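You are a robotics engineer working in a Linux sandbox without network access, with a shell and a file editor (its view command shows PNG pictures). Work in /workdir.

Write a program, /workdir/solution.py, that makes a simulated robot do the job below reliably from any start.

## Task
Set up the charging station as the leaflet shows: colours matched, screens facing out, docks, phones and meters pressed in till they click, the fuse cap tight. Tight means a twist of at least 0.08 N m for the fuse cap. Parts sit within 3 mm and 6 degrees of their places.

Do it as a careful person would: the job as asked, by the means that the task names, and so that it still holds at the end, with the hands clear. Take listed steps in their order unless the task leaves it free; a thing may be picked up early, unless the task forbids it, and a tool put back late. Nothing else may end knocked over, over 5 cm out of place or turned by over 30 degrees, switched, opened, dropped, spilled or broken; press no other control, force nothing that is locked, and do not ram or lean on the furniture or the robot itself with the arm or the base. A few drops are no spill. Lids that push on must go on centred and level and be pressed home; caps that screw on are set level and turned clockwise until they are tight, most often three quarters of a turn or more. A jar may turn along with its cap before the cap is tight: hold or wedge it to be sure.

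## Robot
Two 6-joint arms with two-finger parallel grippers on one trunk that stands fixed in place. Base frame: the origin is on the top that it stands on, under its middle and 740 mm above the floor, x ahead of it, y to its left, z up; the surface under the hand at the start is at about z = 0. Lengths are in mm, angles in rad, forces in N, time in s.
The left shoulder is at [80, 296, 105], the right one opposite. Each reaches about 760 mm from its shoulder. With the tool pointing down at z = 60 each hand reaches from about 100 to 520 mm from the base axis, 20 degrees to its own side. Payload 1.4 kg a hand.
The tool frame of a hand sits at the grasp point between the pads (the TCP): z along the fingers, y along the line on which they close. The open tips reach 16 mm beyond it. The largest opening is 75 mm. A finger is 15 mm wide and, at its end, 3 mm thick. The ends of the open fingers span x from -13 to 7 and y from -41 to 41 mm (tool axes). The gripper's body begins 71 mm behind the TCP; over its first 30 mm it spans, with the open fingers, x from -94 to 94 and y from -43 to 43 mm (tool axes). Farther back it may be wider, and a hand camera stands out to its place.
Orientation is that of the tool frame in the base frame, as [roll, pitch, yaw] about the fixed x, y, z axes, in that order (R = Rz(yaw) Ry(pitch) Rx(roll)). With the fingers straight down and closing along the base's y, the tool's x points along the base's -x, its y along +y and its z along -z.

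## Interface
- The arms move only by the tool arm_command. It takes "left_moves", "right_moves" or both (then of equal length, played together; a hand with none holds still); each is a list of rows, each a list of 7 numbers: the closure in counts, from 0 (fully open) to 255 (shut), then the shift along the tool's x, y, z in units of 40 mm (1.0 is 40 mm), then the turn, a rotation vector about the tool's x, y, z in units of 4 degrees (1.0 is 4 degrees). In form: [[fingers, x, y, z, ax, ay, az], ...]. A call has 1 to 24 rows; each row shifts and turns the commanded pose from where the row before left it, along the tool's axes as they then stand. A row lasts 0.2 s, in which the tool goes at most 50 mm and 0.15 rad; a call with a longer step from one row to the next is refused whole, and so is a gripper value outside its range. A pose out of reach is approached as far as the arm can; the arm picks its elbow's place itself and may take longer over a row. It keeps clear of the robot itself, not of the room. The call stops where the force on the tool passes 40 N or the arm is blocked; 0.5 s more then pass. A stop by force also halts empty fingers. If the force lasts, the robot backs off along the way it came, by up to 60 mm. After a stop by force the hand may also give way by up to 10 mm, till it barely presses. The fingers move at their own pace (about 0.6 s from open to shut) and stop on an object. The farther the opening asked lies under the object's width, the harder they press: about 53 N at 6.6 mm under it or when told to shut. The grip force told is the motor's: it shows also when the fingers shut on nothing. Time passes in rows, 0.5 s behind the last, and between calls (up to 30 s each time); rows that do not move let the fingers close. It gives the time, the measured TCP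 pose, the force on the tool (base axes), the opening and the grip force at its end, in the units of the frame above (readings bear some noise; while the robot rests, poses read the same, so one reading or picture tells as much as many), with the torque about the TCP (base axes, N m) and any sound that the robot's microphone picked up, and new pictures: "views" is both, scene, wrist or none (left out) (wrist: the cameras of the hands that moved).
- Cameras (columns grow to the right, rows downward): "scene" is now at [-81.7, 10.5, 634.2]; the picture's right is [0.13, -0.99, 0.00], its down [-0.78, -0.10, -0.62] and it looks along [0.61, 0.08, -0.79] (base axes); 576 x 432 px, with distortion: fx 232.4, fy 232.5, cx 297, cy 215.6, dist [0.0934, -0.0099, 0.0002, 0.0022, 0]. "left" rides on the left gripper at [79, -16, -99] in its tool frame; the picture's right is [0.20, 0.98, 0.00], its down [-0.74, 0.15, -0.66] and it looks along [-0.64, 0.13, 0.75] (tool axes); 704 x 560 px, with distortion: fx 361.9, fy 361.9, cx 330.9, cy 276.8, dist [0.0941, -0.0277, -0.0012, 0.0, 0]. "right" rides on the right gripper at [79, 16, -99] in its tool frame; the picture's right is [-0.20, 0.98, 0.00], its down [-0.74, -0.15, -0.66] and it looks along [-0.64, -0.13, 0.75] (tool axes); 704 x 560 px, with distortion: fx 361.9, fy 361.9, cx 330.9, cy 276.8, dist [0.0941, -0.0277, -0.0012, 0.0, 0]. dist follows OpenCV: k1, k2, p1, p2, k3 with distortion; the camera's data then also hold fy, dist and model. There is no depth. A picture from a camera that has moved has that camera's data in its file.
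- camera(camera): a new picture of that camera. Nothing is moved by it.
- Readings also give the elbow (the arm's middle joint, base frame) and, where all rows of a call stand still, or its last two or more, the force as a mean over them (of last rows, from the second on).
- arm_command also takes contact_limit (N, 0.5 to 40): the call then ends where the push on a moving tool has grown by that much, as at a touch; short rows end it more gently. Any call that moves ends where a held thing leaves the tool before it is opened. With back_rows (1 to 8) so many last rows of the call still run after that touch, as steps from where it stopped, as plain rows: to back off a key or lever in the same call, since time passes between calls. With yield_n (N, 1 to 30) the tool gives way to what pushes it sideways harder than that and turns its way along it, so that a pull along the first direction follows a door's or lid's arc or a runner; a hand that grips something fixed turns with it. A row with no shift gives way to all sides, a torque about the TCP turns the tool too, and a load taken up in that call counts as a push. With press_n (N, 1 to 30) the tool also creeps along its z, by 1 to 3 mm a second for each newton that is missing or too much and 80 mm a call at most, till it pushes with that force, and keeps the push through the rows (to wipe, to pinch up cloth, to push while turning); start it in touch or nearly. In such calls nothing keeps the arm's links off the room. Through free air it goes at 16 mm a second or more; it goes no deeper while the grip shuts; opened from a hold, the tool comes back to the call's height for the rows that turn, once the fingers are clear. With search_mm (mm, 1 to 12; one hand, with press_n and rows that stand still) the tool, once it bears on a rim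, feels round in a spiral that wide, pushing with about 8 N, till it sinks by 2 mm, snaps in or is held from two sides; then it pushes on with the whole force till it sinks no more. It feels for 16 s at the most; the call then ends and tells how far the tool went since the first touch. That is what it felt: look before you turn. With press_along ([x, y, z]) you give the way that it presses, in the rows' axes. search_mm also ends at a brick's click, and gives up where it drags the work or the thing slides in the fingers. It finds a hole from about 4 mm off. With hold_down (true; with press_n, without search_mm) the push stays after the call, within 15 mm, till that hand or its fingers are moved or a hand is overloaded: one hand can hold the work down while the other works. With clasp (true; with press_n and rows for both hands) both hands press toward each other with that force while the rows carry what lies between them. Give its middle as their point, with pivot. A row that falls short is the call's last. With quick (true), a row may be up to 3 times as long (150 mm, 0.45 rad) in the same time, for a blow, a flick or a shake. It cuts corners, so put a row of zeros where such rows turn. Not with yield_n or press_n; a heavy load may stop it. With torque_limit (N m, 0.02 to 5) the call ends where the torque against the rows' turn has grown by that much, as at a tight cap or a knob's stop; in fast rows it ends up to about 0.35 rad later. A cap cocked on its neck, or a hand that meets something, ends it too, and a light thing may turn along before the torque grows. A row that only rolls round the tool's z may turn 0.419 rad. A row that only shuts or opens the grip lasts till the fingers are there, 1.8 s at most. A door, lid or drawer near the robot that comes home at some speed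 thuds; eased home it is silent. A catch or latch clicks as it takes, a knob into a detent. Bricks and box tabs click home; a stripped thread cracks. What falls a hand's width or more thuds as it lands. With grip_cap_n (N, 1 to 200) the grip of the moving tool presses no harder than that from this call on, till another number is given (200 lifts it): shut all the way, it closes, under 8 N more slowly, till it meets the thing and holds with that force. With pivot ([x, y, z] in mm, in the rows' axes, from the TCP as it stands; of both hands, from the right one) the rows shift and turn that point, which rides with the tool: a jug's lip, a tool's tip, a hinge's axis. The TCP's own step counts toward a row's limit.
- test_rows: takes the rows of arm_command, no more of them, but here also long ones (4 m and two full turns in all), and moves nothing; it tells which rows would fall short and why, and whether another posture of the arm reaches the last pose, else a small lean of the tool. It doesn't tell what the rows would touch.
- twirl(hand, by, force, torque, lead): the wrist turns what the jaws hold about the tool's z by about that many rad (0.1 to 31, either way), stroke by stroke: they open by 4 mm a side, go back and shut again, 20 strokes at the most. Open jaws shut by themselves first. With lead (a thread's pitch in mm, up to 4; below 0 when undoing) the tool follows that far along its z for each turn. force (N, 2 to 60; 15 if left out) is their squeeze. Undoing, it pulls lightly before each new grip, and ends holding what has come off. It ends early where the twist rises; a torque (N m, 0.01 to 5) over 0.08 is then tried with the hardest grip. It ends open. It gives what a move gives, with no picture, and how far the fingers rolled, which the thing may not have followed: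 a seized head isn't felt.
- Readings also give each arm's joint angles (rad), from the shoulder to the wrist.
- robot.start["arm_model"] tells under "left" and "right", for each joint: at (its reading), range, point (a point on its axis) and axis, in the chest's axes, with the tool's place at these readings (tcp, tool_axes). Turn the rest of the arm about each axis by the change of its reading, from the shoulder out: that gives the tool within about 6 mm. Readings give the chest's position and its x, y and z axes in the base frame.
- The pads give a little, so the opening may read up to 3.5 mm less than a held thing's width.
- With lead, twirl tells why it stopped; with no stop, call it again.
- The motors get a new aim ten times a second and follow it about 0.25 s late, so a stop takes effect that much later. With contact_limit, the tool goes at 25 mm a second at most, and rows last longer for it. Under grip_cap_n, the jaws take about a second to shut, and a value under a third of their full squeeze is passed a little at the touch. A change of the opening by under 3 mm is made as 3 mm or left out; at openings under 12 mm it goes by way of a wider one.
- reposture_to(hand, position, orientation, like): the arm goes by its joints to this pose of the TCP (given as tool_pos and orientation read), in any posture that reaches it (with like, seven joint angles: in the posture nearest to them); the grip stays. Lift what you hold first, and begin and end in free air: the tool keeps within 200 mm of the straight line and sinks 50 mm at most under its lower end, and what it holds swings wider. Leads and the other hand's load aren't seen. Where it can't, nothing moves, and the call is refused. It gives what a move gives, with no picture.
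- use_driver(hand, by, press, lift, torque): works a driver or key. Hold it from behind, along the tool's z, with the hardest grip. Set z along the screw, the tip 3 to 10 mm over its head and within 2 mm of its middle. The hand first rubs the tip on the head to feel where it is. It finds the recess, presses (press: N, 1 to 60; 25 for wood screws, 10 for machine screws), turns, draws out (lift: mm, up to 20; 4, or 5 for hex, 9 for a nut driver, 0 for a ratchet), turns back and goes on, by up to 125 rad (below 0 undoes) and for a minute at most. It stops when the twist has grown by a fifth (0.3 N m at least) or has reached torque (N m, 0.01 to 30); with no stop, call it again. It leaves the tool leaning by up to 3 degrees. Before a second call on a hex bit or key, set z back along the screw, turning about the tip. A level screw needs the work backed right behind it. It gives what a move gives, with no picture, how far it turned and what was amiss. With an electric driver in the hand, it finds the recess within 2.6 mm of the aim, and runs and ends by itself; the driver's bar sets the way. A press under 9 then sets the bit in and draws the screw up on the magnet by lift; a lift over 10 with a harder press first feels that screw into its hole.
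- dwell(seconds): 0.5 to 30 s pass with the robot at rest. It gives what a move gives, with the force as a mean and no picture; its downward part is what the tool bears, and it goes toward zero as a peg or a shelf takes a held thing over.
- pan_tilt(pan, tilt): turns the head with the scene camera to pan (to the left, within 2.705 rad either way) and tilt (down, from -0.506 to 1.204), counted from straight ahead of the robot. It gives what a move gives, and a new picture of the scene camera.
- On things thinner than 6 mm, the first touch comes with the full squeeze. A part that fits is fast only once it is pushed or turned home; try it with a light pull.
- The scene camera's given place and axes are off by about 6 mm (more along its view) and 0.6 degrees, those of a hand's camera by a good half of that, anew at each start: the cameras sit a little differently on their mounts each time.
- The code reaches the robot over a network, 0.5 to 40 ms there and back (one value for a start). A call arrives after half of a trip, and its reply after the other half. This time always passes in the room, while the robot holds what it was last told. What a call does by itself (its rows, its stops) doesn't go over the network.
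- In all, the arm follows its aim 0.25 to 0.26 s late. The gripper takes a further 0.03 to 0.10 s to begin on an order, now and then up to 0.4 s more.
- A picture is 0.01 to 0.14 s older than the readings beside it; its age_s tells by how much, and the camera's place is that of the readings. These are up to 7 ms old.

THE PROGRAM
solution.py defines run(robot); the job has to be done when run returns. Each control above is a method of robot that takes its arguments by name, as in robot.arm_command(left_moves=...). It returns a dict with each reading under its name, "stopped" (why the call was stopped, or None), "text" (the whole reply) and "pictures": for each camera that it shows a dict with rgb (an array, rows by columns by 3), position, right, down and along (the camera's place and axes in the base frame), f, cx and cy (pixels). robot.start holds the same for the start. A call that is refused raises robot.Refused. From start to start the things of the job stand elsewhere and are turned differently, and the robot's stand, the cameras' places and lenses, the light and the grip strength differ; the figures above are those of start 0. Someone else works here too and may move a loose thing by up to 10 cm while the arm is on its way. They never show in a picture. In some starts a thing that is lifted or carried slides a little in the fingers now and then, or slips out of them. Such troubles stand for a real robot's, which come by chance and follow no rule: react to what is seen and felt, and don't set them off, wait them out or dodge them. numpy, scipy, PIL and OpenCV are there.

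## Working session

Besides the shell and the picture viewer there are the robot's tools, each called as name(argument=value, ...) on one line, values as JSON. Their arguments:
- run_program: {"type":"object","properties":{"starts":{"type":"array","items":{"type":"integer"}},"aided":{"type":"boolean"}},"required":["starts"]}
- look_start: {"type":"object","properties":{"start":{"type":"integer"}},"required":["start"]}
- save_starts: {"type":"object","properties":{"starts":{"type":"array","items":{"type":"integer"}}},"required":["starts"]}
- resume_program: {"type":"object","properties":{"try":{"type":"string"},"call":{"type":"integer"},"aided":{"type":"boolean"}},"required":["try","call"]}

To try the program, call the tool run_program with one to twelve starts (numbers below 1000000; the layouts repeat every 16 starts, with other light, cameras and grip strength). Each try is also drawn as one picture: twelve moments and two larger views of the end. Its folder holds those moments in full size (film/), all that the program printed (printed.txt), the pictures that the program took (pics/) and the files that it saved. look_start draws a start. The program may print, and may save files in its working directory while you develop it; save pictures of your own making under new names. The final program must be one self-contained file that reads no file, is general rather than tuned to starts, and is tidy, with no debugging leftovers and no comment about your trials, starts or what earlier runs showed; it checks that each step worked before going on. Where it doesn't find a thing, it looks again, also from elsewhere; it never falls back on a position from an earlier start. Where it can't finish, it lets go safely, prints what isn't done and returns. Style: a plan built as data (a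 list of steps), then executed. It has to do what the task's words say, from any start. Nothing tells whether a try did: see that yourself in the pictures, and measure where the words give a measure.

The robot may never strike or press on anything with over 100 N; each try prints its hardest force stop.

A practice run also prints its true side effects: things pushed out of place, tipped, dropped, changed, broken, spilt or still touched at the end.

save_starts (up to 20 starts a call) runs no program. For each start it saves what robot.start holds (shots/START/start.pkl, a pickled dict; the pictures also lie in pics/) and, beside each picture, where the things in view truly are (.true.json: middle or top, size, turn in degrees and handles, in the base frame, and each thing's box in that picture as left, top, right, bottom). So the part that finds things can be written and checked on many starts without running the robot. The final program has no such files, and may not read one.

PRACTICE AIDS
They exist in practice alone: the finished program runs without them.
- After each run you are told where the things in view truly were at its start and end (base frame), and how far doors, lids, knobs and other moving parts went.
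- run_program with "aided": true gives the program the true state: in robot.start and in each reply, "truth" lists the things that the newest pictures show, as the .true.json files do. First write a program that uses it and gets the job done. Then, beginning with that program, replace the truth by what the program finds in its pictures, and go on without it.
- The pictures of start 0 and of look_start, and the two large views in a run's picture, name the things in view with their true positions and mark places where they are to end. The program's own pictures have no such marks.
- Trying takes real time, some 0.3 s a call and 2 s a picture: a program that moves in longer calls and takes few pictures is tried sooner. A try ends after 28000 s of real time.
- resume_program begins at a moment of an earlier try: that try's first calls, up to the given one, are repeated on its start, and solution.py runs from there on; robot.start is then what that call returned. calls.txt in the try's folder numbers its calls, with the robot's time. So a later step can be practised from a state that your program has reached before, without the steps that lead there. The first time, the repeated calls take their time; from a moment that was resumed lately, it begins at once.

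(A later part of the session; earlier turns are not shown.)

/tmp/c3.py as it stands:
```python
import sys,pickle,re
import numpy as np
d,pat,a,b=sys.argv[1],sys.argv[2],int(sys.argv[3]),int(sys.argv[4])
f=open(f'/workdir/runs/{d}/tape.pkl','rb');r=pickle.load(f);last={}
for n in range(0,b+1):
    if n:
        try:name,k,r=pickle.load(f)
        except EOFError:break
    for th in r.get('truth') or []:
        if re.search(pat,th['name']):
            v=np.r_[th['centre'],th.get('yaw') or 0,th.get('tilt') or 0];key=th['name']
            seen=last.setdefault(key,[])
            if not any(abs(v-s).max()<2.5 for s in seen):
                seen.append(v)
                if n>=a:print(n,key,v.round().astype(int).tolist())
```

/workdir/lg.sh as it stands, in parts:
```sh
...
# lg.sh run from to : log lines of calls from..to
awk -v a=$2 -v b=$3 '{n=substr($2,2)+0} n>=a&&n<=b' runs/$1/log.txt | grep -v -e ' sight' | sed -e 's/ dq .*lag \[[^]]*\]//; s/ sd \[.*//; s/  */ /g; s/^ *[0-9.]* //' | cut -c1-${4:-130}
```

run_program(starts=[72,73,74,75,76,77], aided=true)

```text
start 72: the program ran to its end; ended at 811 s after 447 calls; force stops 0; side effects: none; picture: runs/031_start72/film.png
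truly, at the start (base frame, mm): back rest middle [354.0, -257.0, 51.0], turned -94.0 degrees; back rest middle [398.0, -260.0, 51.0], turned -94.0 degrees; back rest middle [441.0, -263.0, 51.0], turned -94.0 degrees; back rest middle [485.0, -266.0, 51.0], turned -94.0 degrees; red dock middle [486.0, -163.0, 15.0], turned -179.0 degrees; red phone middle [392.0, 394.0, 70.0], turned -63.0 degrees; plug-in meter middle [216.0, -46.0, 41.0], turned -69.0 degrees; yellow dock middle [245.0, 152.0, 15.0], turned 177.0 degrees; yellow phone middle [484.0, 442.0, 70.0], turned -63.0 degrees; plug-in meter middle [233.0, -91.0, 41.0], turned -69.0 degrees; green dock middle [266.0, 298.0, 15.0], turned 103.0 degrees; green phone middle [345.0, 371.0, 70.0], turned -63.0 degrees; plug-in meter middle [250.0, -135.0, 41.0], turned -69.0 degrees; blue dock middle [230.0, 367.0, 15.0], turned 177.0 degrees; blue phone middle [438.0, 418.0, 70.0], turned -63.0 degrees; plug-in meter middle [268.0, -180.0, 41.0], turned -69.0 degrees
truly, at the end (base frame, mm): back rest middle [411.0, 210.0, 59.0], turned -90.0 degrees; back rest middle [411.0, 132.0, 59.0], turned -90.0 degrees; back rest middle [410.0, 54.0, 59.0], turned -90.0 degrees; back rest middle [410.0, -24.0, 59.0], turned -90.0 degrees; red dock middle [390.0, 210.0, 41.0], turned -90.0 degrees; red phone middle [392.0, 394.0, 70.0], turned -63.0 degrees; plug-in meter middle [216.0, -46.0, 41.0], turned -69.0 degrees; yellow dock middle [390.0, 132.0, 41.0], turned -89.0 degrees; yellow phone middle [484.0, 442.0, 70.0], turned -63.0 degrees; plug-in meter middle [233.0, -91.0, 41.0], turned -69.0 degrees; green dock middle [390.0, 54.0, 41.0], turned -90.0 degrees; green phone middle [345.0, 371.0, 70.0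], turned -63.0 degrees; plug-in meter middle [250.0, -135.0, 41.0], turned -69.0 degrees; blue dock middle [390.0, -24.0, 41.0], turned -90.0 degrees; blue phone middle [438.0, 418.0, 70.0], turned -63.0 degrees; plug-in meter middle [268.0, -180.0, 41.0], turned -69.0 degrees
drops 4 undone []
clock 812 calls 447 cpu 102

start 73: the program ran to its end; ended at 755 s after 373 calls; force stops 0; side effects: none; picture: runs/031_start73/film.png
truly, at the start (base frame, mm): back rest middle [421.0, -314.0, 51.0], turned -88.0 degrees; back rest middle [468.0, -312.0, 51.0], turned -88.0 degrees; back rest middle [512.0, -310.0, 51.0], turned -88.0 degrees; back rest middle [556.0, -309.0, 51.0], turned -88.0 degrees; red dock middle [368.0, 201.0, 15.0], turned -136.0 degrees; red phone middle [377.0, 307.0, 70.0], turned -75.0 degrees; plug-in meter middle [236.0, -129.0, 41.0], turned -74.0 degrees; yellow dock middle [264.0, 167.0, 15.0], turned 27.0 degrees; yellow phone middle [477.0, 334.0, 70.0], turned -75.0 degrees; plug-in meter middle [248.0, -175.0, 41.0], turned -74.0 degrees; green dock middle [89.0, 77.0, 13.0], turned 109.0 degrees; green phone middle [326.0, 294.0, 70.0], turned -75.0 degrees; plug-in meter middle [261.0, -221.0, 41.0], turned -74.0 degrees; blue dock middle [308.0, 42.0, 15.0], turned 159.0 degrees; blue phone middle [427.0, 320.0, 70.0], turned -75.0 degrees; plug-in meter middle [274.0, -268.0, 41.0], turned -74.0 degrees
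truly, at the end (base frame, mm): back rest middle [459.0, 32.0, 59.0], turned -90.0 degrees; back rest middle [460.0, 110.0, 59.0], turned -90.0 degrees; back rest middle [460.0, -46.0, 59.0], turned -91.0 degrees; back rest middle [458.0, -124.0, 59.0], turned -90.0 degrees; red dock middle [199.0, 80.0, 20.0], turned 77.0 degrees; red phone middle [377.0, 307.0, 70.0], turned -75.0 degrees; plug-in meter middle [236.0, -129.0, 41.0], turned -74.0 degrees; yellow dock middle [440.0, 32.0, 41.0], turned -90.0 degrees; yellow phone middle [477.0, 334.0, 70.0], turned -75.0 degrees; plug-in meter middle [248.0, -175.0, 41.0], turned -74.0 degrees; green dock middle [440.0, -46.0, 41.0], turned -90.0 degrees; green phone middle [326.0, 294.0, 70.0], turned -75.0 degrees; plug-in meter middle [261.0, -221.0, 41.0], turned -74.0 degrees; blue dock middle [440.0, -124.0, 41.0], turned -91.0 degrees; blue phone middle [427.0, 320.0, 70.0], turned -75.0 degrees; plug-in meter middle [274.0, -268.0, 41.0], turned -74.0 degrees
the red dock: no grip was found for the red dock
drops 4 undone ['the red dock']
clock 755 calls 373 cpu 152

start 74: the program ran to its end; ended at 637 s after 351 calls; force stops 0; side effects: none; picture: runs/031_start74/film.png
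truly, at the start (base frame, mm): back rest middle [459.0, -368.0, 51.0], turned -58.0 degrees; back rest middle [496.0, -345.0, 51.0], turned -58.0 degrees; back rest middle [534.0, -321.0, 51.0], turned -58.0 degrees; back rest middle [571.0, -298.0, 51.0], turned -58.0 degrees; fuse middle [341.0, -269.0, 24.0], turned -63.0 degrees; red dock middle [264.0, 41.0, 15.0], turned -91.0 degrees; red phone middle [332.0, 294.0, 70.0], turned -98.0 degrees; plug-in meter middle [255.0, -98.0, 41.0], turned -63.0 degrees; yellow dock middle [324.0, 40.0, 15.0], turned -9.0 degrees; yellow phone middle [431.0, 280.0, 70.0], turned -98.0 degrees; plug-in meter middle [276.0, -141.0, 41.0], turned -63.0 degrees; green dock middle [216.0, -357.0, 15.0], turned -101.0 degrees; green phone middle [282.0, 301.0, 70.0], turned -98.0 degrees; plug-in meter middle [298.0, -184.0, 41.0], turned -63.0 degrees; blue dock middle [281.0, 175.0, 15.0], turned -120.0 degrees; blue phone middle [384.0, 287.0, 70.0], turned -98.0 degrees
truly, at the end (base frame, mm): back rest middle [460.0, 110.0, 59.0], turned -90.0 degrees; back rest middle [461.0, 32.0, 59.0], turned -90.0 degrees; back rest middle [460.0, -46.0, 59.0], turned -91.0 degrees; back rest middle [460.0, -124.0, 59.0], turned -90.0 degrees; fuse middle [341.0, -269.0, 24.0], turned -63.0 degrees; red dock middle [440.0, 110.0, 41.0], turned -90.0 degrees; red phone middle [332.0, 294.0, 70.0], turned -98.0 degrees; plug-in meter middle [254.0, -98.0, 41.0], turned -63.0 degrees; yellow dock middle [440.0, 32.0, 41.0], turned -90.0 degrees; yellow phone middle [431.0, 280.0, 70.0], turned -98.0 degrees; plug-in meter middle [276.0, -141.0, 41.0], turned -63.0 degrees; green dock middle [440.0, -46.0, 41.0], turned -89.0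 degrees; green phone middle [282.0, 301.0, 70.0], turned -98.0 degrees; plug-in meter middle [298.0, -184.0, 41.0], turned -63.0 degrees; blue dock middle [440.0, -124.0, 41.0], turned -90.0 degrees; blue phone middle [384.0, 287.0, 70.0], turned -98.0 degrees
the yellow dock: the yellow dock has moved
drops 4 undone []
clock 637 calls 351 cpu 85

start 75: the program ran to its end; ended at 917 s after 489 calls; force stops 0; side effects: none; picture: runs/031_start75/film.png
truly, at the start (base frame, mm): back rest middle [410.0, -258.0, 51.0], turned -80.0 degrees; back rest middle [453.0, -250.0, 51.0], turned -80.0 degrees; back rest middle [497.0, -242.0, 51.0], turned -80.0 degrees; back rest middle [540.0, -235.0, 51.0], turned -80.0 degrees; fuse middle [294.0, -252.0, 24.0], turned -83.0 degrees; red dock middle [379.0, -150.0, 15.0], turned 93.0 degrees; red phone middle [428.0, 400.0, 70.0], turned -86.0 degrees; plug-in meter middle [272.0, -61.0, 41.0], turned -83.0 degrees; yellow dock middle [138.0, 1.0, 13.0], turned -64.0 degrees; yellow phone middle [532.0, 406.0, 70.0], turned -86.0 degrees; plug-in meter middle [277.0, -109.0, 41.0], turned -83.0 degrees; green dock middle [321.0, 225.0, 15.0], turned 175.0 degrees; green phone middle [376.0, 396.0, 70.0], turned -86.0 degrees; plug-in meter middle [283.0, -156.0, 41.0], turned -83.0 degrees; blue dock middle [272.0, 103.0, 15.0], turned 131.0 degrees; blue phone middle [480.0, 403.0, 70.0], turned -86.0 degrees
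truly, at the end (base frame, mm): back rest middle [461.0, 210.0, 59.0], turned -90.0 degrees; back rest middle [460.0, 132.0, 59.0], turned -90.0 degrees; back rest middle [461.0, 54.0, 59.0], turned -90.0 degrees; back rest middle [461.0, -24.0, 59.0], turned -90.0 degrees; fuse middle [294.0, -252.0, 24.0], turned -83.0 degrees; red dock middle [440.0, 210.0, 41.0], turned -90.0 degrees; red phone middle [428.0, 400.0, 70.0], turned -86.0 degrees; plug-in meter middle [272.0, -61.0, 41.0], turned -83.0 degrees; yellow dock middle [440.0, 132.0, 41.0], turned -90.0 degrees; yellow phone middle [532.0, 406.0, 70.0], turned -86.0 degrees; plug-in meter middle [277.0, -109.0, 41.0], turned -83.0 degrees; green dock middle [440.0, 54.0, 41.0], turned -90.0 degrees; green phone middle [376.0, 396.0, 70.0], turned -86.0 degrees; plug-in meter middle [283.0, -156.0, 41.0], turned -83.0 degrees; blue dock middle [440.0, -24.0, 41.0], turned -91.0 degrees; blue phone middle [480.0, 403.0, 70.0], turned -86.0 degrees
drops 4 undone []
clock 917 calls 489 cpu 119

start 76: the program ran to its end; ended at 631 s after 353 calls; force stops 0; side effects: none; picture: runs/031_start76/film.png
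truly, at the start (base frame, mm): back rest middle [409.0, -231.0, 51.0], turned -102.0 degrees; back rest middle [452.0, -239.0, 51.0], turned -102.0 degrees; back rest middle [495.0, -248.0, 51.0], turned -102.0 degrees; back rest middle [538.0, -257.0, 51.0], turned -102.0 degrees; red dock middle [509.0, -72.0, 15.0], turned -76.0 degrees; red phone middle [367.0, 367.0, 70.0], turned -83.0 degrees; plug-in meter middle [255.0, 23.0, 41.0], turned -84.0 degrees; yellow dock middle [243.0, 264.0, 15.0], turned 126.0 degrees; yellow phone middle [470.0, 380.0, 70.0], turned -83.0 degrees; plug-in meter middle [261.0, -25.0, 41.0], turned -84.0 degrees; green dock middle [113.0, -2.0, 13.0], turned 135.0 degrees; green phone middle [315.0, 360.0, 70.0], turned -83.0 degrees; plug-in meter middle [266.0, -72.0, 41.0], turned -84.0 degrees; blue dock middle [199.0, 177.0, 14.0], turned 50.0 degrees; blue phone middle [418.0, 373.0, 70.0], turned -83.0 degrees; plug-in meter middle [271.0, -120.0, 41.0], turned -84.0 degrees
truly, at the end (base frame, mm): back rest middle [460.0, 210.0, 59.0], turned -90.0 degrees; back rest middle [458.0, 132.0, 59.0], turned -90.0 degrees; back rest middle [459.0, 54.0, 59.0], turned -90.0 degrees; back rest middle [460.0, -24.0, 59.0], turned -91.0 degrees; red dock middle [440.0, 210.0, 41.0], turned -90.0 degrees; red phone middle [367.0, 367.0, 70.0], turned -83.0 degrees; plug-in meter middle [255.0, 23.0, 41.0], turned -84.0 degrees; yellow dock middle [440.0, 132.0, 41.0], turned -90.0 degrees; yellow phone middle [470.0, 380.0, 70.0], turned -83.0 degrees; plug-in meter middle [261.0, -25.0, 41.0], turned -84.0 degrees; green dock middle [440.0, 54.0, 41.0], turned -90.0 degrees; green phone middle [315.0, 360.0, 70.0],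 turned -83.0 degrees; plug-in meter middle [266.0, -72.0, 41.0], turned -84.0 degrees; blue dock middle [440.0, -24.0, 41.0], turned -90.0 degrees; blue phone middle [418.0, 373.0, 70.0], turned -83.0 degrees; plug-in meter middle [271.0, -120.0, 41.0], turned -84.0 degrees
drops 4 undone []
clock 631 calls 353 cpu 99

start 77: the program ran to its end; ended at 671 s after 373 calls; force stops 0; side effects: none; picture: runs/031_start77/film.png
truly, at the start (base frame, mm): back rest middle [364.0, -305.0, 51.0], turned -127.0 degrees; back rest middle [399.0, -331.0, 51.0], turned -127.0 degrees; back rest middle [434.0, -358.0, 51.0], turned -127.0 degrees; back rest middle [469.0, -384.0, 51.0], turned -127.0 degrees; red dock middle [299.0, 123.0, 15.0], turned 163.0 degrees; red phone middle [464.0, 253.0, 70.0], turned -83.0 degrees; plug-in meter middle [281.0, -100.0, 41.0], turned -97.0 degrees; yellow dock middle [366.0, 370.0, 15.0], turned 7.0 degrees; yellow phone middle [567.0, 265.0, 70.0], turned -83.0 degrees; plug-in meter middle [275.0, -148.0, 41.0], turned -97.0 degrees; green dock middle [171.0, -85.0, 13.0], turned 26.0 degrees; green phone middle [407.0, 247.0, 70.0], turned -84.0 degrees; plug-in meter middle [270.0, -196.0, 41.0], turned -97.0 degrees; blue dock middle [264.0, -41.0, 15.0], turned 29.0 degrees; blue phone middle [515.0, 259.0, 70.0], turned -83.0 degrees; plug-in meter middle [264.0, -243.0, 41.0], turned -97.0 degrees
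truly, at the end (base frame, mm): back rest middle [460.0, 32.0, 59.0], turned -90.0 degrees; back rest middle [460.0, -46.0, 59.0], turned -91.0 degrees; back rest middle [461.0, 110.0, 59.0], turned -90.0 degrees; back rest middle [461.0, -124.0, 59.0], turned -90.0 degrees; red dock middle [440.0, 110.0, 41.0], turned -90.0 degrees; red phone middle [464.0, 253.0, 70.0], turned -83.0 degrees; plug-in meter middle [281.0, -100.0, 41.0], turned -97.0 degrees; yellow dock middle [440.0, 32.0, 41.0], turned -90.0 degrees; yellow phone middle [567.0, 265.0, 70.0], turned -83.0 degrees; plug-in meter middle [275.0, -148.0, 41.0], turned -97.0 degrees; green dock middle [440.0, -46.0, 41.0], turned -89.0 degrees; green phone middle [413.0, 248.0, 70.0], turned -83.0 degrees; plug-in meter middle [270.0, -196.0, 41.0], turned -97.0 degrees; blue dock middle [440.0, -124.0, 41.0], turned -89.0 degrees; blue phone middle [515.0, 259.0, 70.0], turned -83.0 degrees; plug-in meter middle [264.0, -243.0, 41.0], turned -97.0 degrees
the red dock: the red dock has moved
drops 4 undone []
clock 671 calls 373 cpu 88
```

```bash
cd /workdir; grep -e ROUTE -e TROUBLE -e LOST runs/031_start73/log.txt | grep -i 'red dock' | sed 's/^ *[0-9.]* //; s/  */ /g; s/array//g' | cut -c1-170 | head -20; python /tmp/c3.py 031_start73 'red dock' 0 400 | tail -8; echo; python /tmp/c3.py 031_start77 'green phone' 0 400 | tail -6
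```

```text
#104 ROUTE red dock [363.49 195.81 0.97] -47 [('left', 't24 z25 w40', ([192.34, 8.04])), ('left', 't32 z25 w40', ([434.27, 104.77]))]
#118 ROUTE red dock [193.47 9.32 1.31] -40 [('left', 't32 z25 w40', ([433.43, 105.13]))]
#128 TROUBLE the red dock: the red dock slipped out of the hand
#129 LOST red dock [408.71 96.63 71.5 ]
#140 ROUTE red dock [259.76 93.75 27.57] 66 [('left', 't141 z8 w28', ([197.55, 78.91]))]
#155 TROUBLE the red dock: no grip was found for the red dock
#155 TROUBLE the red dock: no grip was found for the red dock
#369 TROUBLE the red dock: no grip was found for the red dock
#369 TROUBLE the red dock: no grip was found for the red dock
#369 TROUBLE the red dock: no grip was found for the red dock
127 red dock [266, 98, 15, 157, 179]
146 red dock [266, 99, 25, 158, 179]
147 red dock [254, 104, 45, 158, 179]
149 red dock [198, 73, 44, -122, 115]
150 red dock [197, 73, 44, -119, 114]
151 red dock [199, 72, 30, -120, 114]
152 red dock [197, 71, 24, -116, 114]
154 red dock [199, 80, 20, 77, 90]

0 green phone [407, 247, 70, -84, 5]
140 green phone [413, 248, 70, -83, 0]
```

```bash
cd /workdir; ls; wc -l src/*.py solution.py; cat /tmp/d7.py; cat build.py
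```

```text
__pycache__
an1.py
an2.py
an3.py
an4.py
an5.py
an6.py
ba0.pkl
ba0.py
ba1.pkl
ba1.py
ba2.pkl
ba2.py
big.py
bl.py
build.py
cal1.py
cal2.pkl
cal2.py
coll.py
data.py
db1.py
dev.py
devtail.py
ed.py
exp.py
fing.py
g1.py
g2.py
id1.py
id2.py
kin.py
layouts.pkl
lg.sh
m1.pkl
m1.py
m2.py
mi.py
mi2.py
mksnap.py
mont.py
parts.py
pics
pk.py
plantest.py
plot.py
rp.py
rt1.py
rt2.py
rt3.py
runs
self2.pkl
selfc.py
selfc2.py
selfc3.py
shots
sl.py
slides.py
sm.py
snap.py
solution.py
src
src_019
src_020
src_025
src_027
st1.py
start0
t.pkl
t.py
t2.py
tb1.py
tb2.py
tb3.py
v
vis.py
xlib.py
    12 src/00_head.py
   146 src/10_geometry.py
   266 src/20_fit.py
    72 src/30_models.py
   141 src/35_spot.py
    89 src/40_chain.py
   248 src/45_arm.py
   104 src/50_survey.py
   239 src/55_room.py
   156 src/60_route.py
   267 src/65_bench.py
   193 src/70_worker.py
   280 src/75_job.py
   140 src/80_plan.py
  2454 solution.py
  4807 total
import sys;sys.path.insert(0,'/workdir')
from tb2 import *
for d,n,bay in (('030_start67',284,'blue'),('030_start67',298,'blue')):
    j=snap(d,n);part=j.docks[bay];rooms={a:j.room(a) for a in j.arms}
    for grips,goals in j.tasks(part,j.seats['dock',bay]):
        r=Router(part,grips,goals,rooms,j.setbacks);c=r.reach_costs(part.T,part.seat);c2=r.crowding(part.T,part.seat,np.isfinite(c))
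        g=r.reach_costs(goals[0].T,goals[0]);g2=r.crowding(goals[0].T,goals[0],np.isfinite(g))
        for k in np.flatnonzero(np.isfinite(c+g2)):print(grips[k].arm.side,'t%.0f'%np.degrees(np.arccos(-grips[k].T[2,2])),grips[k].cost.__round__(2),c[k].round(2),c2[k].round(2),g[k].round(2),g2[k].round(2),r.open_to(part.T,part.seat,grips[k]),r.open_to(goals[0].T,goals[0],grips[k]),grips[k].arm.solve(part.T@grips[k].T)[1].round(3),grips[k].arm.solve(part.T@grips[k].T)[0].round(2))
    print()
import glob,sys
s=''.join(open(f).read() for f in sorted(glob.glob('/workdir/src/*.py')))
if 'final' not in sys.argv:s+=open('/workdir/devtail.py').read()
open('/workdir/solution.py','w').write(s);print(len(s.splitlines()),'lines')
```

```bash
cd /workdir; cat src/60_route.py
```

```text
# ---------------------------------------------------------------- choosing grips

# For each kind of part: the points where it is pinched, the best tilt of the hand, and its width
# across y and across x where it may be gripped that way.
HANDLING = {
    "fuse": ([(0, 0, 30)], 25, 6.3, None), "cap": ([(0, 0, 17)], 20, 22, None),
    "rest": ([(0, 0, 68), (0, 0, 54), (0, 0, 42)], 24, 50, None), "dock": ([(-3, 0, 25), (5, 0, 24)], 32, 40, 28),
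    "phone": ([(0, 0, 88), (0, 0, 100), (0, 0, 74)], 24, 58, None), "meter": ([(0, 0, 48)], 32, 24, None),
}
ROUND, LOOSE = ("fuse", "cap"), ("dock", "cap")
REGRIP, UNSEEN, TUMBLE = 2.0, 0.6, 66
BULGES = np.array([(87, 0, -108, 26), (-95, 0, -58, 2), (-89, 0, -68, 9)])


class Grip:
    """A way for one arm to hold a part: T is the tool's pose in the part's frame."""

    def __init__(self, arm, T, width, cost, play=11):
        self.arm, self.T, self.width, self.cost = arm, T, width, cost
        self.opening = min(width + play, WIDEST)


def grips_for(part, arm):
    points, best, wide, deep = HANDLING[part.kind]
    headings = range(0, 360, 15) if part.kind in ROUND else range(0, 360, 90 if deep else 180)
    grips = []
    for heading, tilt, (k, point) in itertools.product(headings, range(0, 70, 4), enumerate(points)):
        T = pose(point, tool_axes(heading, tilt)) @ pose(-PINCH)
        width = deep if deep and heading % 180 else wide
        grips.append(Grip(arm, T, width, ((tilt - best) / 25) ** 2 + (0.8 if deep else 0.1) * k + 0.3 * (width != wide)))
    return grips


def side_grips(part, arm, up, ahead, leans, offset, play=11):
    """Grips on a part that lies with its axis up on top, leaning toward its axis ahead. offset: the pinch from its middle."""
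    axis = np.cross(ahead, up)
    grips = []
    for lean, across in itertools.product(leans, (axis, -axis)):
        along = -rot(axis, -np.radians(lean)) @ up
        T = pose(part.middle + offset, np.c_[np.cross(across, along), across, along]) @ pose(-PINCH)
        cost = ((lean - np.mean(leans)) / 40) ** 2 + norm(offset) / 10
        grips.append(Grip(arm, T, np.ptp(part.corners @ axis), cost, play))
    return grips


def tumbling_grips(part, arm, up, ahead):
    return side_grips(part, arm, up, ahead, range(-15, 48, 3), 5 * up + 4 * ahead)


def narrow_grips(part, arm, up):
    """Grips of all sorts, hardly opened, to get a part out of a tight spot."""
    return [grip for ahead in np.eye(3)[abs(up) < 0.5] for high, aside in itertools.product((5, 11), (-8, 0, 8))
            for grip in side_grips(part, arm, up, ahead, range(-40, 41, 8), high * up + aside * ahead, 7)]


def has_fallen(part):
    return lean_of(part.T) > np.pi / 4


def foot_in_sight(grip):
    """Whether the hand's camera sees the foot of a part that is held this way, and what lies just under it."""
    Q = apply(inv(grip.arm.mount) @ inv(grip.T), (0, 0, -8))
    return -Q[1] / Q[2] < 0.68


class Router:
    """Finds the grips, and places for a change of grip, by which a part gets from where it is into a seat."""

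    def __init__(self, part, grips, goals, rooms, setbacks):
        self.part, self.grips, self.goals, self.rooms, self.setbacks = part, grips, goals, rooms, setbacks
        self.poses = np.array([grip.T for grip in grips])
        self.owned = {arm: np.array([grip.arm is arm for grip in grips]) for arm in rooms}

    def reach_costs(self, T, seat):
        """For each grip on the part at T: a cost that grows near the ends of the arm's reach and near poses that failed."""
        cost, placed = np.full(len(self.grips), np.inf), T @ self.poses
        lowest = (placed[:, 2, :3] @ BULGES[:, :3].T + placed[:, 2, 3:] - BULGES[:, 3]).min(1)
        for arm, own in self.owned.items():
            these = own & (lowest > MAT + 4)
            if not these.any():
                continue
            tools, raised = placed[these], placed[these]
            raised[:, 2, 3] += seat.depth + 15
            margin = arm.solve(np.r_[tools, raised])[1].reshape(2, -1).min(0)
            cost[these] = np.where(margin > (0.04 if seat.base or seat is self.part.seat else 0.08), np.exp(-margin.clip(0) / 0.12), np.inf)
            for failed in self.setbacks[arm]:
                apart = norm(tools[:, :3, 3] - failed[:3, 3]) / 40 + norm((tools - failed)[:, :3, :3].reshape(-1, 9)) / 0.7
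                cost[these] += 3 * np.exp(-apart ** 2)
        return cost

    def crowding(self, T, seat, usable):
        """For each usable grip on the part at T: a cost for things that are near the hand, block its view or limit its push."""
        cost = np.full(len(self.grips), np.inf)
        for arm, opening in {(grip.arm, grip.opening) for grip in self.grips}:
            these = usable & np.array([grip.arm is arm and grip.opening == opening for grip in self.grips])
            if these.any():
                room, tools = self.rooms[arm], T @ self.poses[these]
                q = arm.solve(tools)[0]
                clear = room.clearance(q, opening, without=[self.part])
                sight = np.c_[np.linspace(arm.mount[:3, 3], 16 * Z, 13)[2:-2], np.zeros(9)]
                blind = room.distance(tools, sight, [self.part], 1.0) < 0
                weak = room.push_lacking(q, T[:3, 3], opening - 11) if seat.clicks else 0
                cost[these] = np.where(clear > 1.0, 1.5 * np.exp(-clear / 4) + 1.5 * blind + 0.12 * weak, np.inf)
        if seat.base and seat is not self.part.seat:
            cost += [(seat.base.kind == "rack") + (0 if foot_in_sight(grip) else 2.5) for grip in self.grips]
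        return cost

    def open_to(self, T, seat, grip):
        """Whether the hand gets to and from the part at T, both empty and loaded."""
        room = self.rooms[grip.arm].with_thing(self.part, T)
        return bool(room.way_out(T @ grip.T, grip.opening)
                    and room.way_out(T @ grip.T, grip.width, (self.part, inv(grip.T)), seat.depth + 5))

    def route(self, stages, hops):
        """The cost and the legs (grip, seat) of the cheapest way into one of the goal seats."""
        seats = [self.part.seat, *self.goals, *stages]
        poses = [self.part.T] + [seat.T for seat in seats[1:]]
        costs = np.array([self.reach_costs(T, seat) + UNSEEN for T, seat in zip(poses, seats)])
        own = np.array([grip.cost for grip in self.grips])
        looked, opened = set(), set()
        for _ in range(900):
            cost, legs = self.cheapest(costs, own, len(self.goals), hops)
            if not np.isfinite(cost):
                break
            visits = [(at, g) for g, *ends in legs for at in ends]
            fresh = [at for at, _ in visits if at not in looked]
            if fresh:
                costs[fresh[0]] += self.crowding(poses[fresh[0]], seats[fresh[0]], np.isfinite(costs[fresh[0]])) - UNSEEN
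                looked.add(fresh[0])
                continue
            for at, g in visits:
                if (at, g) not in opened and not self.open_to(poses[at], seats[at], self.grips[g]):
                    costs[at, g] = np.inf
                    break
                opened.add((at, g))
            else:
                return cost + REGRIP * (hops - 1), [(self.grips[g], seats[end]) for g, _, end in legs]
        return np.inf, []

    @staticmethod
    def cheapest(costs, own, goals, hops):
        """The cost and the legs (grip, from, to) of the cheapest way from place 0 to one of the places 1 to goals."""
        so_far, history = np.r_[0, np.full(len(costs) - 1, np.inf)], []
        for _ in range(hops):
            picks = so_far[:, None] + costs + own
            puts = picks.min(0) + costs
            history.append((picks.argmin(0), puts.argmin(1)))
            so_far = puts.min(1)
            at, best = 1 + so_far[1:1 + goals].argmin(), so_far[1:1 + goals].min()
            so_far[:1 + goals] = np.inf
        legs = []
        for origins, grips in history[::-1]:
            legs.insert(0, (grips[at], origins[grips[at]], at))
            at = legs[0][1]
        return best, legs
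```

```bash
cd /workdir; cat src/75_job.py src/80_plan.py
```

```text
# ---------------------------------------------------------------- handling the parts

AIM = {"meter": -1.1, "rest": -0.4}  # where the foot slips in best, from the middle of the mouth
NUDGES = [(0, 0), (0, 0), (-1.5, 0), (1.5, 0), (0, 1.2), (0, -1.2), (-3, 0), (3, 0)]
CAP_OPENING, CAP_SQUEEZE, CAP_TWIST = 40, 30, 0.15


def pushes(down):
    return np.outer(down, (0, 0, -1, 0))


def wiggle(down, aside, twist):
    """Pushes that bear down while they circle sideways and twist to and fro."""
    a = np.arange(10) * np.pi / 4
    circle = np.c_[aside * np.cos(a), aside * np.sin(a), -down + 0 * a, twist * np.sin(1.5 * a)]
    return np.r_[pushes([down / 2, down]), circle, pushes([down / 2])]


class Handler(Worker):
    """Picks parts up and sets them into seats."""

    def turns(self, part, seat):
        """The seat in each of the ways that the part may be turned in it."""
        turns = range(0, 360, 15) if part.kind in ROUND else (0, 180) if part.kind == "rest" else (0,)
        return [seat.turned(np.radians(turn)) for turn in turns]

    def on_bench(self, part, R, yaws):
        """Seats on the freest spots of the bench, for a part that is turned by R and then by each of the yaws."""
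        grid = np.mgrid[-260:-50:25, -400:410:30, 0:1].reshape(3, -1).T + (*self.station.T[:2, 3], BENCH_TOP)
        grid = grid[(grid[:, 0] > 130) & (abs(grid[:, 1]) < 480)]
        T = np.array([pose(spot) for spot in grid])
        space = self.room(self.arms[0]).distance(T, np.array([[0, 0, 40, 0.0]]), [part], 200, floor=False)
        space -= 12 * (abs(grid[:, 0] - self.station.T[0, 3] - MAT_EDGE) < 22)
        for spot in part.trail + [part.T[:3, 3]] if part.T is not None else []:
            space -= 30 * (norm(grid - spot) < 20)
        spots = grid[space >= min(48, np.sort(space)[-16])]
        spots = spots[::len(spots) // 60 + 1]
        return [Seat(None, resting(part, R, spot, yaw)) for spot in spots for yaw in np.radians(yaws)]

    def free_seats(self, part):
        """The empty slots and holes that hold a part of this kind upright."""
        holes = [self.seats[part.kind, bay].loosely() for bay in BAYS if part.kind in ("rest", "meter")]
        return [seat for seat in self.slots.get(part.kind, []) + holes if not self.occupant(seat)]

    def stages(self, part, hops):
        """Seats where a part can be set down for a change of grip."""
        if part.kind in self.slots:
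            return [turned for seat in self.free_seats(part) for turned in self.turns(part, seat)]
        yaws = (-40, 0, 40, 90, -90, 135, -135, 180)
        return self.on_bench(part, face_of(part.T), yaws if hops > 2 or has_fallen(part) else yaws[:3])

    def refuges(self, arm, face):
        """Seats for the held part as it is held, those within easy reach first: its kind's own, then the bare bench."""
        part = arm.held
        for seats in (self.stages(part, 1) if part.kind in self.slots else [], self.on_bench(part, face, range(0, 360, 45))):
            margins = [arm.solve(self.holding(arm, seat, 0))[1][0] for seat in seats]
            yield from [seats[k] for k in np.argsort(margins)[::-1][:8] if margins[k] > 0.03]

    def tasks(self, part, seat):
        """Sets of grips, each with the seats that it is to bring the part into. A fallen part is first tipped up."""
        if not has_fallen(part):
            return [([grip for arm in self.arms for grip in grips_for(part, arm)], self.turns(part, seat))]
        face = face_of(part.T)
        return [([grip for arm in self.arms for grip in tumbling_grips(part, arm, face[2], ahead)],
                 self.on_bench(part, face @ rot(np.cross(ahead, face[2]), np.radians(TUMBLE)), range(0, 360, 30)))
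                for ahead in ((X, -X, Y, -Y) if face[2, 2] < -0.5 else (Z,))]

    def route(self, parts, seat, fewest=1):
        """Which of the parts is best brought into the seat, and by which legs (grip, seat)."""
        rooms, best = {arm: self.room(arm) for arm in self.arms}, (np.inf, [], None)
        routers = [Router(part, *task, rooms, self.setbacks) for part in parts for task in self.tasks(part, seat)]
        for hops in range(fewest, 4):
            for router in routers if best[0] > REGRIP * hops else []:
                stages = self.stages(router.part, hops) if hops > 1 else ()
                best = min(best, (*router.route(stages, hops), router.part), key=lambda way: way[0])
        for part in parts if not best[1] and parts[0].kind == "dock" else []:
            face = face_of(part.T)
            grips = [grip for arm in self.arms for grip in narrow_grips(part, arm, face[2])]
            best = (*Router(part, grips, self.on_bench(part, face, range(0, 360, 60)), rooms, self.setbacks).route((), 1), part)
        if not best[1]:
            raise Trouble(f"no grip was found for the {parts[0].name}")
        return best[2], best[1]

    def close_on(self, part, grip):
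        """Takes the open hand to a part and shuts it."""
        arm = grip.arm
        way = self.room(arm).with_thing(part, part.T).way_out(part.T @ grip.T, grip.opening, least=-1)
        if way is None:
            raise Trouble(f"the way to the {part.name} is blocked")
        self.travel(arm, arm.solve(way[-1])[0][0], grip.opening, look=True)
        planned, view = part.T, self.hand_view(arm)
        if not self.recognise(view, part) and view.hidden(apply(part.T, part.corners), self.others(part)).mean() < 0.7:
            self.find(part)
            raise Trouble(f"the {part.name} was not where it had been")
        if norm(gap(planned, part.T) * np.repeat([1, 60], 3)) > 14:
            raise Trouble(f"the {part.name} has moved")
        arm.follow(arm.line(shifted(part.T @ grip.T, 5 * Z)), 0.3, look=True)
        self.see(self.hand_view(arm), part)
        arm.reach(part.T @ grip.T)
        there = norm(apply(part.T @ grip.T, PINCH) - apply(arm.tool, PINCH)) < 5
        arm.set_fingers(0) if there else arm.settle()
        if not there or abs(arm.opening + 1 - grip.width) > 3:
            arm.set_fingers(grip.opening)
            self.unsure.add(part)
            raise Trouble(f"the fingers missed the {part.name}")

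    def pick(self, part, grip):
        arm, seat = grip.arm, part.seat
        self.close_on(part, grip)
        in_hand = inv(arm.tool) @ part.T
        part.trail.append(part.T[:3, 3])
        arm.held, arm.width, part.T, part.seat = part, arm.opening, None, None
        arm.in_hand, arm.hold_doubt, arm.clicked = squared(in_hand, apply(grip.T, PINCH), part.kind in ROUND), None, False
        rise = seat.depth + 10
        clear = part.trail[-1][2] + rise
        for _ in range(3):
            arm.follow(arm.line(shifted(arm.tool, rise * Z)), 0.15, look=True)
            self.hand_view(arm)
            rise = clear - apply(arm.tool, arm.foot)[2]
            if rise < 6:
                break

    def holding(self, arm, seat, height):
        """The tool's pose that holds the part at a height above its place in a seat."""
        return shifted(seat.T, height * Z) @ inv(arm.in_hand)

    def look_at(self, arm, seat):
        """How the held part lies from its place in a seat."""
        view = self.hand_view(arm)
        if seat.base and seat.base is not self.station:
            self.track(view, seat.base)
        return gap(seat.T, arm.tool @ arm.in_hand)

    def place(self, arm, seat):
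        part = arm.held
        way = self.room(arm).way_out(self.holding(arm, seat, 0), arm.opening, (part, arm.in_hand), seat.depth + 10, least=-1)
        if way is None:
            raise Trouble(f"the way to the seat of the {part.name} is blocked")
        self.travel(arm, arm.solve(way[-1])[0][0], look=True)
        self.look_at(arm, seat)
        if seat.base:
            self.enter(arm, seat)
            if part is not self.cap:
                self.push_home(arm, seat)
        else:
            arm.reach(self.holding(arm, seat, 6))
            arm.lower(seat.T[:3, 3], 4)
        self.release(arm, seat.loosely() if seat.clicks and not arm.clicked else seat)

    def line_up(self, arm, seat):
        """Brings the held part to just above its seat."""
        arm.settle()
        arm.follow(arm.line(self.holding(arm, seat, seat.depth + 15)), 0.2)
        for _ in range(3):
            arm.follow(arm.line(self.holding(arm, seat, seat.depth + 7)), 0.1, look=True)
            miss = self.look_at(arm, seat)
            if arm.solve(self.holding(arm, seat, 0))[1][0] < 0:
                raise Trouble(f"the {arm.held.name} cannot reach its seat as it is held")
            if norm(miss[:2]) < 4 and norm(miss[3:]) < 0.03 and miss[2] > seat.depth + 2:
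                return

    def enter(self, arm, seat):
        """Brings the part's foot into the mouth of its seat. It is in once it is seen there, or holds against a light pull."""
        for nudge in NUDGES:
            self.line_up(arm, seat)
            rim = apply(seat.T, (nudge[0] + AIM.get(arm.held.kind, 0), nudge[1], seat.mouth))
            arm.steer(rim)
            arm.lower(rim, 5, look=True)
            if arm.held is self.cap:
                self.start_thread(arm, seat)
            elif self.feel_in(arm, seat):
                return
            sunk = gap(seat.T, arm.tool @ arm.in_hand)[2] < seat.mouth + 2
            arm.settle()
            if not arm.comes_free(shifted(arm.tool, 12 * Z), 0.15) and sunk:
                return
        raise Trouble(f"the {arm.held.name} did not go into its seat")

    def feel_in(self, arm, seat):
        """Wiggles a part that rests on the rim of its seat, and says whether its foot has gone in."""
        share = 0.45 if seat.base.kind == "rack" else 1
        for feel in (wiggle(4, 3 * share, 0.12 * share), wiggle(8, 2.5 * share, 0.3 * share), None):
            miss = self.look_at(arm, seat)
            if arm.clicked or norm(miss[:2]) < 4.5 and -4 < miss[2] < max(seat.mouth - 2.8, 1.8):
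                return True
            if feel is None or norm(miss[:2]) > 3.5 or miss[2] > seat.mouth - 0.8 and feel[1, 2] < -4:
                return False
            arm.press(arm.angles, feel, look=True)

    def start_thread(self, arm, seat):
        """Wiggles the cap down on to its neck and gives it the first bit of a turn."""
        arm.press(arm.angles, wiggle(4, 3, 0.12))
        turn = seat.T @ pose(-3 * Z, rot(Z, np.radians(-15))) @ inv(seat.T)
        arm.follow(arm.line(turn @ arm.tool), 0.3)

    def push_home(self, arm, seat):
        """Pushes the part down as far as it goes: harder and harder until it clicks, if it is to click."""
        arm.follow(arm.line(self.holding(arm, seat, 0)), 0.1)
        home = arm.solve(self.holding(arm, seat, 0))[0][0]
        if seat.drop:
            return
        for force in range(6, 39, 4) if seat.clicks else (4, 8, 12) if seat.home else (3, 5):
            arm.press(home, pushes([force - 2, force]))
            miss = gap(seat.T, arm.tool @ arm.in_hand)
            astray = norm(miss[:2]) > 5 + force / 3 or miss[2] < -5 - force / 2
            if arm.clicked or astray or not seat.clicks and miss[2] < 0.5:
                break
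        arm.press(home, pushes(np.linspace(force, 2, 2 + force // 5)[1:]), look=True)
        if seat.clicks and not arm.clicked:
            arm.settle()
        miss = self.look_at(arm, seat)
        if not arm.clicked and (norm(miss[:2]) > 5 or abs(miss[2]) > max(seat.mouth, 6)):
            raise Trouble(f"the {arm.held.name} gave way beside its seat")

    def release(self, arm, seat):
        """Lets go of the part, draws the hand back and sees whether the part stands as it should."""
        arm.settle()
        part, arm.held = arm.held, None
        opening = min(arm.opening + 12, WIDEST)
        arm.set_fingers(opening)
        self.seat(part, seat)
        way = self.room(arm).way_out(arm.tool, opening, least=-30) or [shifted(arm.tool, 30 * Z)]
        arm.follow(arm.line(way[-1]), 0.25, look=True)
        if face_of(seat.T)[2] @ seat.T[2, :3] < 0.97:
            self.unsure.add(part)
            self.recognise(self.hand_view(arm), part)
        elif not self.see(self.hand_view(arm), part) and part.kind != "cap":
            any(self.recognise(view, part) for view in self.views_of(part, 95, 2))
        if seat.home and not self.sits(part):
            part.seat = seat.loosely()

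    def sits(self, part):
        """Whether a part lies well within what is allowed round its seat."""
        miss = gap(shifted(part.seat.T, -part.seat.drop * Z), part.T)
        return part.kind in ROUND or norm(miss[:3]) < 2.2 and norm(miss[3:]) < 0.08

    def set_down(self, arm, goal, origin):
        """Sets the held part into its goal; failing that, back where it was or wherever else there is room."""
        for seat in itertools.chain([goal, origin], self.refuges(arm, face_of(origin.T))):
            try:
                return self.place(arm, seat)
            except Trouble as trouble:
                if arm.held is None or arm.has_lost():
                    raise
                self.setbacks[arm].append(self.holding(arm, seat, 0))
                print(f"{trouble}; trying another way")
        raise Trouble(f"there is no place for the {arm.held.name}")

    def advance(self, parts, seat, fewest=1):
        """Carries one of the parts one leg of its way into a seat, and tells which. One that slides at once is put back."""
        self.make_sure(parts)
        part, legs = self.route(parts, seat, fewest)
        (grip, goal), origin = legs[0], part.seat
        self.setbacks[grip.arm].append(part.T @ grip.T)
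        self.pick(part, grip)
        self.setbacks[grip.arm].pop()
        slid = norm(apply(inv(grip.arm.in_hand), PINCH) - apply(grip.T, PINCH)) > 12
        self.set_down(grip.arm, origin if slid else goal, origin)
        return part

    def install(self, parts, seat):
        """Brings one of the parts into its home, by way of other places if need be."""
        under = self.fuse if self.cap in parts else seat.base
        if under is not self.station and not at_home(under):
            raise Trouble(f"the {under.name} is not in its place")
        name, parts = parts[0].name, [part for part in parts if not at_home(part) and part not in self.missing]
        for _ in range(8 * bool(parts)):
            parts = [self.advance(parts, seat)]
            if at_home(parts[0]):
                return
        raise Trouble(f"no {name} got into its seat")


def squared(in_hand, point, round_part):
    """A part's pose in the hand once the shut fingers have centred it and turned it flat against them."""
    R = in_hand[:3, :3]
    across = unit(Y - R[:, 2] * R[1, 2]) if round_part else max([*R.T, *-R.T], key=lambda axis: axis[1])
    R = Rotation.from_rotvec(np.cross(across, Y)).as_matrix() @ R
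    return pose(apply(in_hand, point) * (1, 0, 1) - R @ point, R)

# ---------------------------------------------------------------- the job

Step = collections.namedtuple("Step", "what action arguments needed", defaults=[True])


class Job(Handler):
    """The steps of the job."""

    def around_cap(self, tilt, headings, sink=0.0):
        """Tool poses that pinch the cap on its neck."""
        centre = apply(self.seats["cap"].T, HANDLING["cap"][0][0]) - sink * Z
        return np.array([pose(centre, tool_axes(heading, tilt)) @ pose(-PINCH) for heading in headings])

    def sweep(self):
        """The arm, tilt and headings of the best clockwise stroke round the cap."""
        headings, strokes = np.arange(150, -151, -10), []
        for arm, tilt in itertools.product(self.arms, (8, 16, 24, 32)):
            q, margin = arm.solve(self.around_cap(tilt, headings))
            fine = (margin > 0.08) & (self.room(arm).clearance(q, CAP_OPENING, without=[self.cap, self.fuse]) > 1)
            for first, count in itertools.product(range(len(headings)), range(3, 16)):
                part = slice(first, first + count)
                if first + count <= len(headings) and fine[part].all() and abs(np.diff(q[part], axis=0)).max() < 0.45:
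                    cost = tilt / 15 + abs(headings[part].mean()) / 40 + 3 * np.exp(-margin[part].min() / 0.12) - 4 * np.log(count)
                    strokes.append((cost, arm, tilt, headings[part]))
        if not strokes:
            raise Trouble("no hand can turn the cap")
        return min(strokes, key=lambda stroke: stroke[0])[1:]

    def stroke(self, arm, tilt, headings, pace):
        """Turns the cap from the first of the headings on. Gives how many degrees it went, and whether it held."""
        arm.settle()
        arm.reach(self.around_cap(tilt, headings[:1])[0], 3)
        arm.set_fingers(0, grip_cap_n=CAP_SQUEEZE)
        start, gripped = arm.tool, abs(arm.opening + 1 - HANDLING["cap"][2]) < 3
        held = gripped and arm.follow(arm.solve(self.around_cap(tilt, headings, 3.5))[0], pace, torque_limit=CAP_TWIST)
        turned = np.degrees(-yaw_of(arm.tool @ inv(start)))
        arm.set_fingers(CAP_OPENING, grip_cap_n=200)
        if not gripped:
            raise Trouble("the fingers missed the fuse cap")
        back = [heading for heading in headings if heading > headings[0] - turned][::-1] or headings[:1]
        arm.follow(arm.solve(self.around_cap(tilt, back, -4))[0], look=True)
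        self.hand_view(arm)
        return turned, bool(held)

    def tighten(self):
        """Turns the cap clockwise, stroke by stroke, until it holds against two strokes running."""
        if not at_home(self.cap):
            raise Trouble("the fuse cap is not on the holder")
        arm, tilt, headings = self.sweep()
        start = self.around_cap(tilt, headings[:1], -4)[0]
        way = self.room(arm).way_out(start, CAP_OPENING, least=-1) or [shifted(start, 40 * Z)]
        self.travel(arm, arm.solve(way[-1])[0][0], CAP_OPENING, look=True)
        self.hand_view(arm)
        arm.follow(arm.line(start), 0.3, look=True)
        self.hand_view(arm)
        total, held = 0.0, False
        while total < 6 * 360:
            before, (turned, held) = held, self.stroke(arm, tilt, headings, 0.25 if held else 0.8)
            total += max(turned, 20)
            if before and held and turned < 20:
                return
        raise Trouble("the fuse cap did not get tight")

    def fetch(self, bay):
        """Brings a dock forward if it lies behind the station, where the back rests would bar the way to it."""
        dock = self.docks[bay]
        if dock.T is not None and dock not in self.missing:
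            x, y, _ = apply(inv(self.station.T), dock.T[:3, 3])
            if x > 60 and -230 < y < 200:
                self.advance([dock], self.seats["dock", bay], fewest=2)

    def recover(self):
        """Opens a hand that has lost its part. One that has no place for its part first lowers it till it touches."""
        for arm in self.arms:
            if arm.held:
                part, place, slipped, arm.held = arm.held, arm.tool @ arm.in_hand, arm.has_lost(), None
                if not slipped:
                    height = apply(place, part.corners)[:, 2].min()
                    arm.follow(arm.line(shifted(arm.tool, -height * Z)), 0.1, contact_limit=15)
                arm.set_fingers(min(arm.width + 12, WIDEST))
                self.lost(part, place)

    def lost(self, part, place):
        """Notes where a part that has left the hand is likely to be: in a seat right below, or else on the bench."""
        below = [seat for seat in self.free_seats(part) if norm((seat.T - place)[:2, 3]) < 30]
        if below:
            self.seat(part, min(self.turns(part, below[0]), key=lambda seat: norm(gap(seat.T, place)[3:])))
            self.unsure.add(part)
        elif part.kind in LOOSE:
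            self.suspect(part, np.r_[place[:2, 3], BENCH_TOP])

    def plan(self):
        """The stages in the leaflet's order, each a list of steps that may be taken in any order."""
        def far_first(kind):
            rack = self.racks[kind]
            return sorted(BAYS, key=lambda bay: 0 if rack.T is None else -norm(self.seats[kind, bay].T[:3, 3] - rack.T[:3, 3]))

        front_first = sorted(BAYS, key=lambda bay: self.phones[bay].seat.offset[0, 3])
        return [
            [Step(f"aiming the {arm.side} hand", self.calibrate, (arm,), needed=False) for arm in self.arms],
            [Step("the fuse", self.install, ([self.fuse], self.seats["fuse"]))],
            [Step("the fuse cap", self.install, ([self.cap], self.seats["cap"]))],
            [Step("tightening the fuse cap", self.tighten, ())],
            [Step(f"fetching the {bay} dock", self.fetch, (bay,), needed=False) for bay in BAYS],
            [Step(f"the {bay} bay's back rest", self.install, (self.rests, self.seats["rest", bay])) for bay in far_first("rest")],
            [Step(f"the {bay} dock", self.install, ([self.docks[bay]], self.seats["dock", bay])) for bay in BAYS],
            [Step(f"the {bay} phone", self.install, ([self.phones[bay]], self.seats["phone", bay])) for bay in front_first],
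            [Step(f"the {bay} bay's meter", self.install, (self.meters, self.seats["meter", bay])) for bay in far_first("meter")],
            [Step(f"clearing the {arm.side} hand", self.park, (arm,)) for arm in self.arms],
        ]

    def attempt(self, step):
        """Takes a step, and takes it again where something went wrong. Says whether it was done."""
        for _ in range(3):
            try:
                step.action(*step.arguments)
                return True
            except (Trouble, self.robot.Refused) as trouble:
                print(f"{step.what}: {trouble}")
                self.recover()
                if isinstance(trouble, Missing):
                    self.missing.add(trouble.part)
        return False

    def work_through(self, steps):
        """Takes the steps of a stage; those that fail get more turns after the others. Gives those that stay undone."""
        for _ in range(2):
            self.missing.clear()
            steps = [step for step in steps if not self.attempt(step) and step.needed]
        return steps


def run(robot):
    job = Job(robot)
    if not job.attempt(Step("surveying the bench", job.survey_bench, ())):
        print("not done: everything")
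        return
    undone = [step.what for stage in job.plan() for step in job.work_through(stage)]
    print("not done: " + ", ".join(undone) if undone else "done")
```

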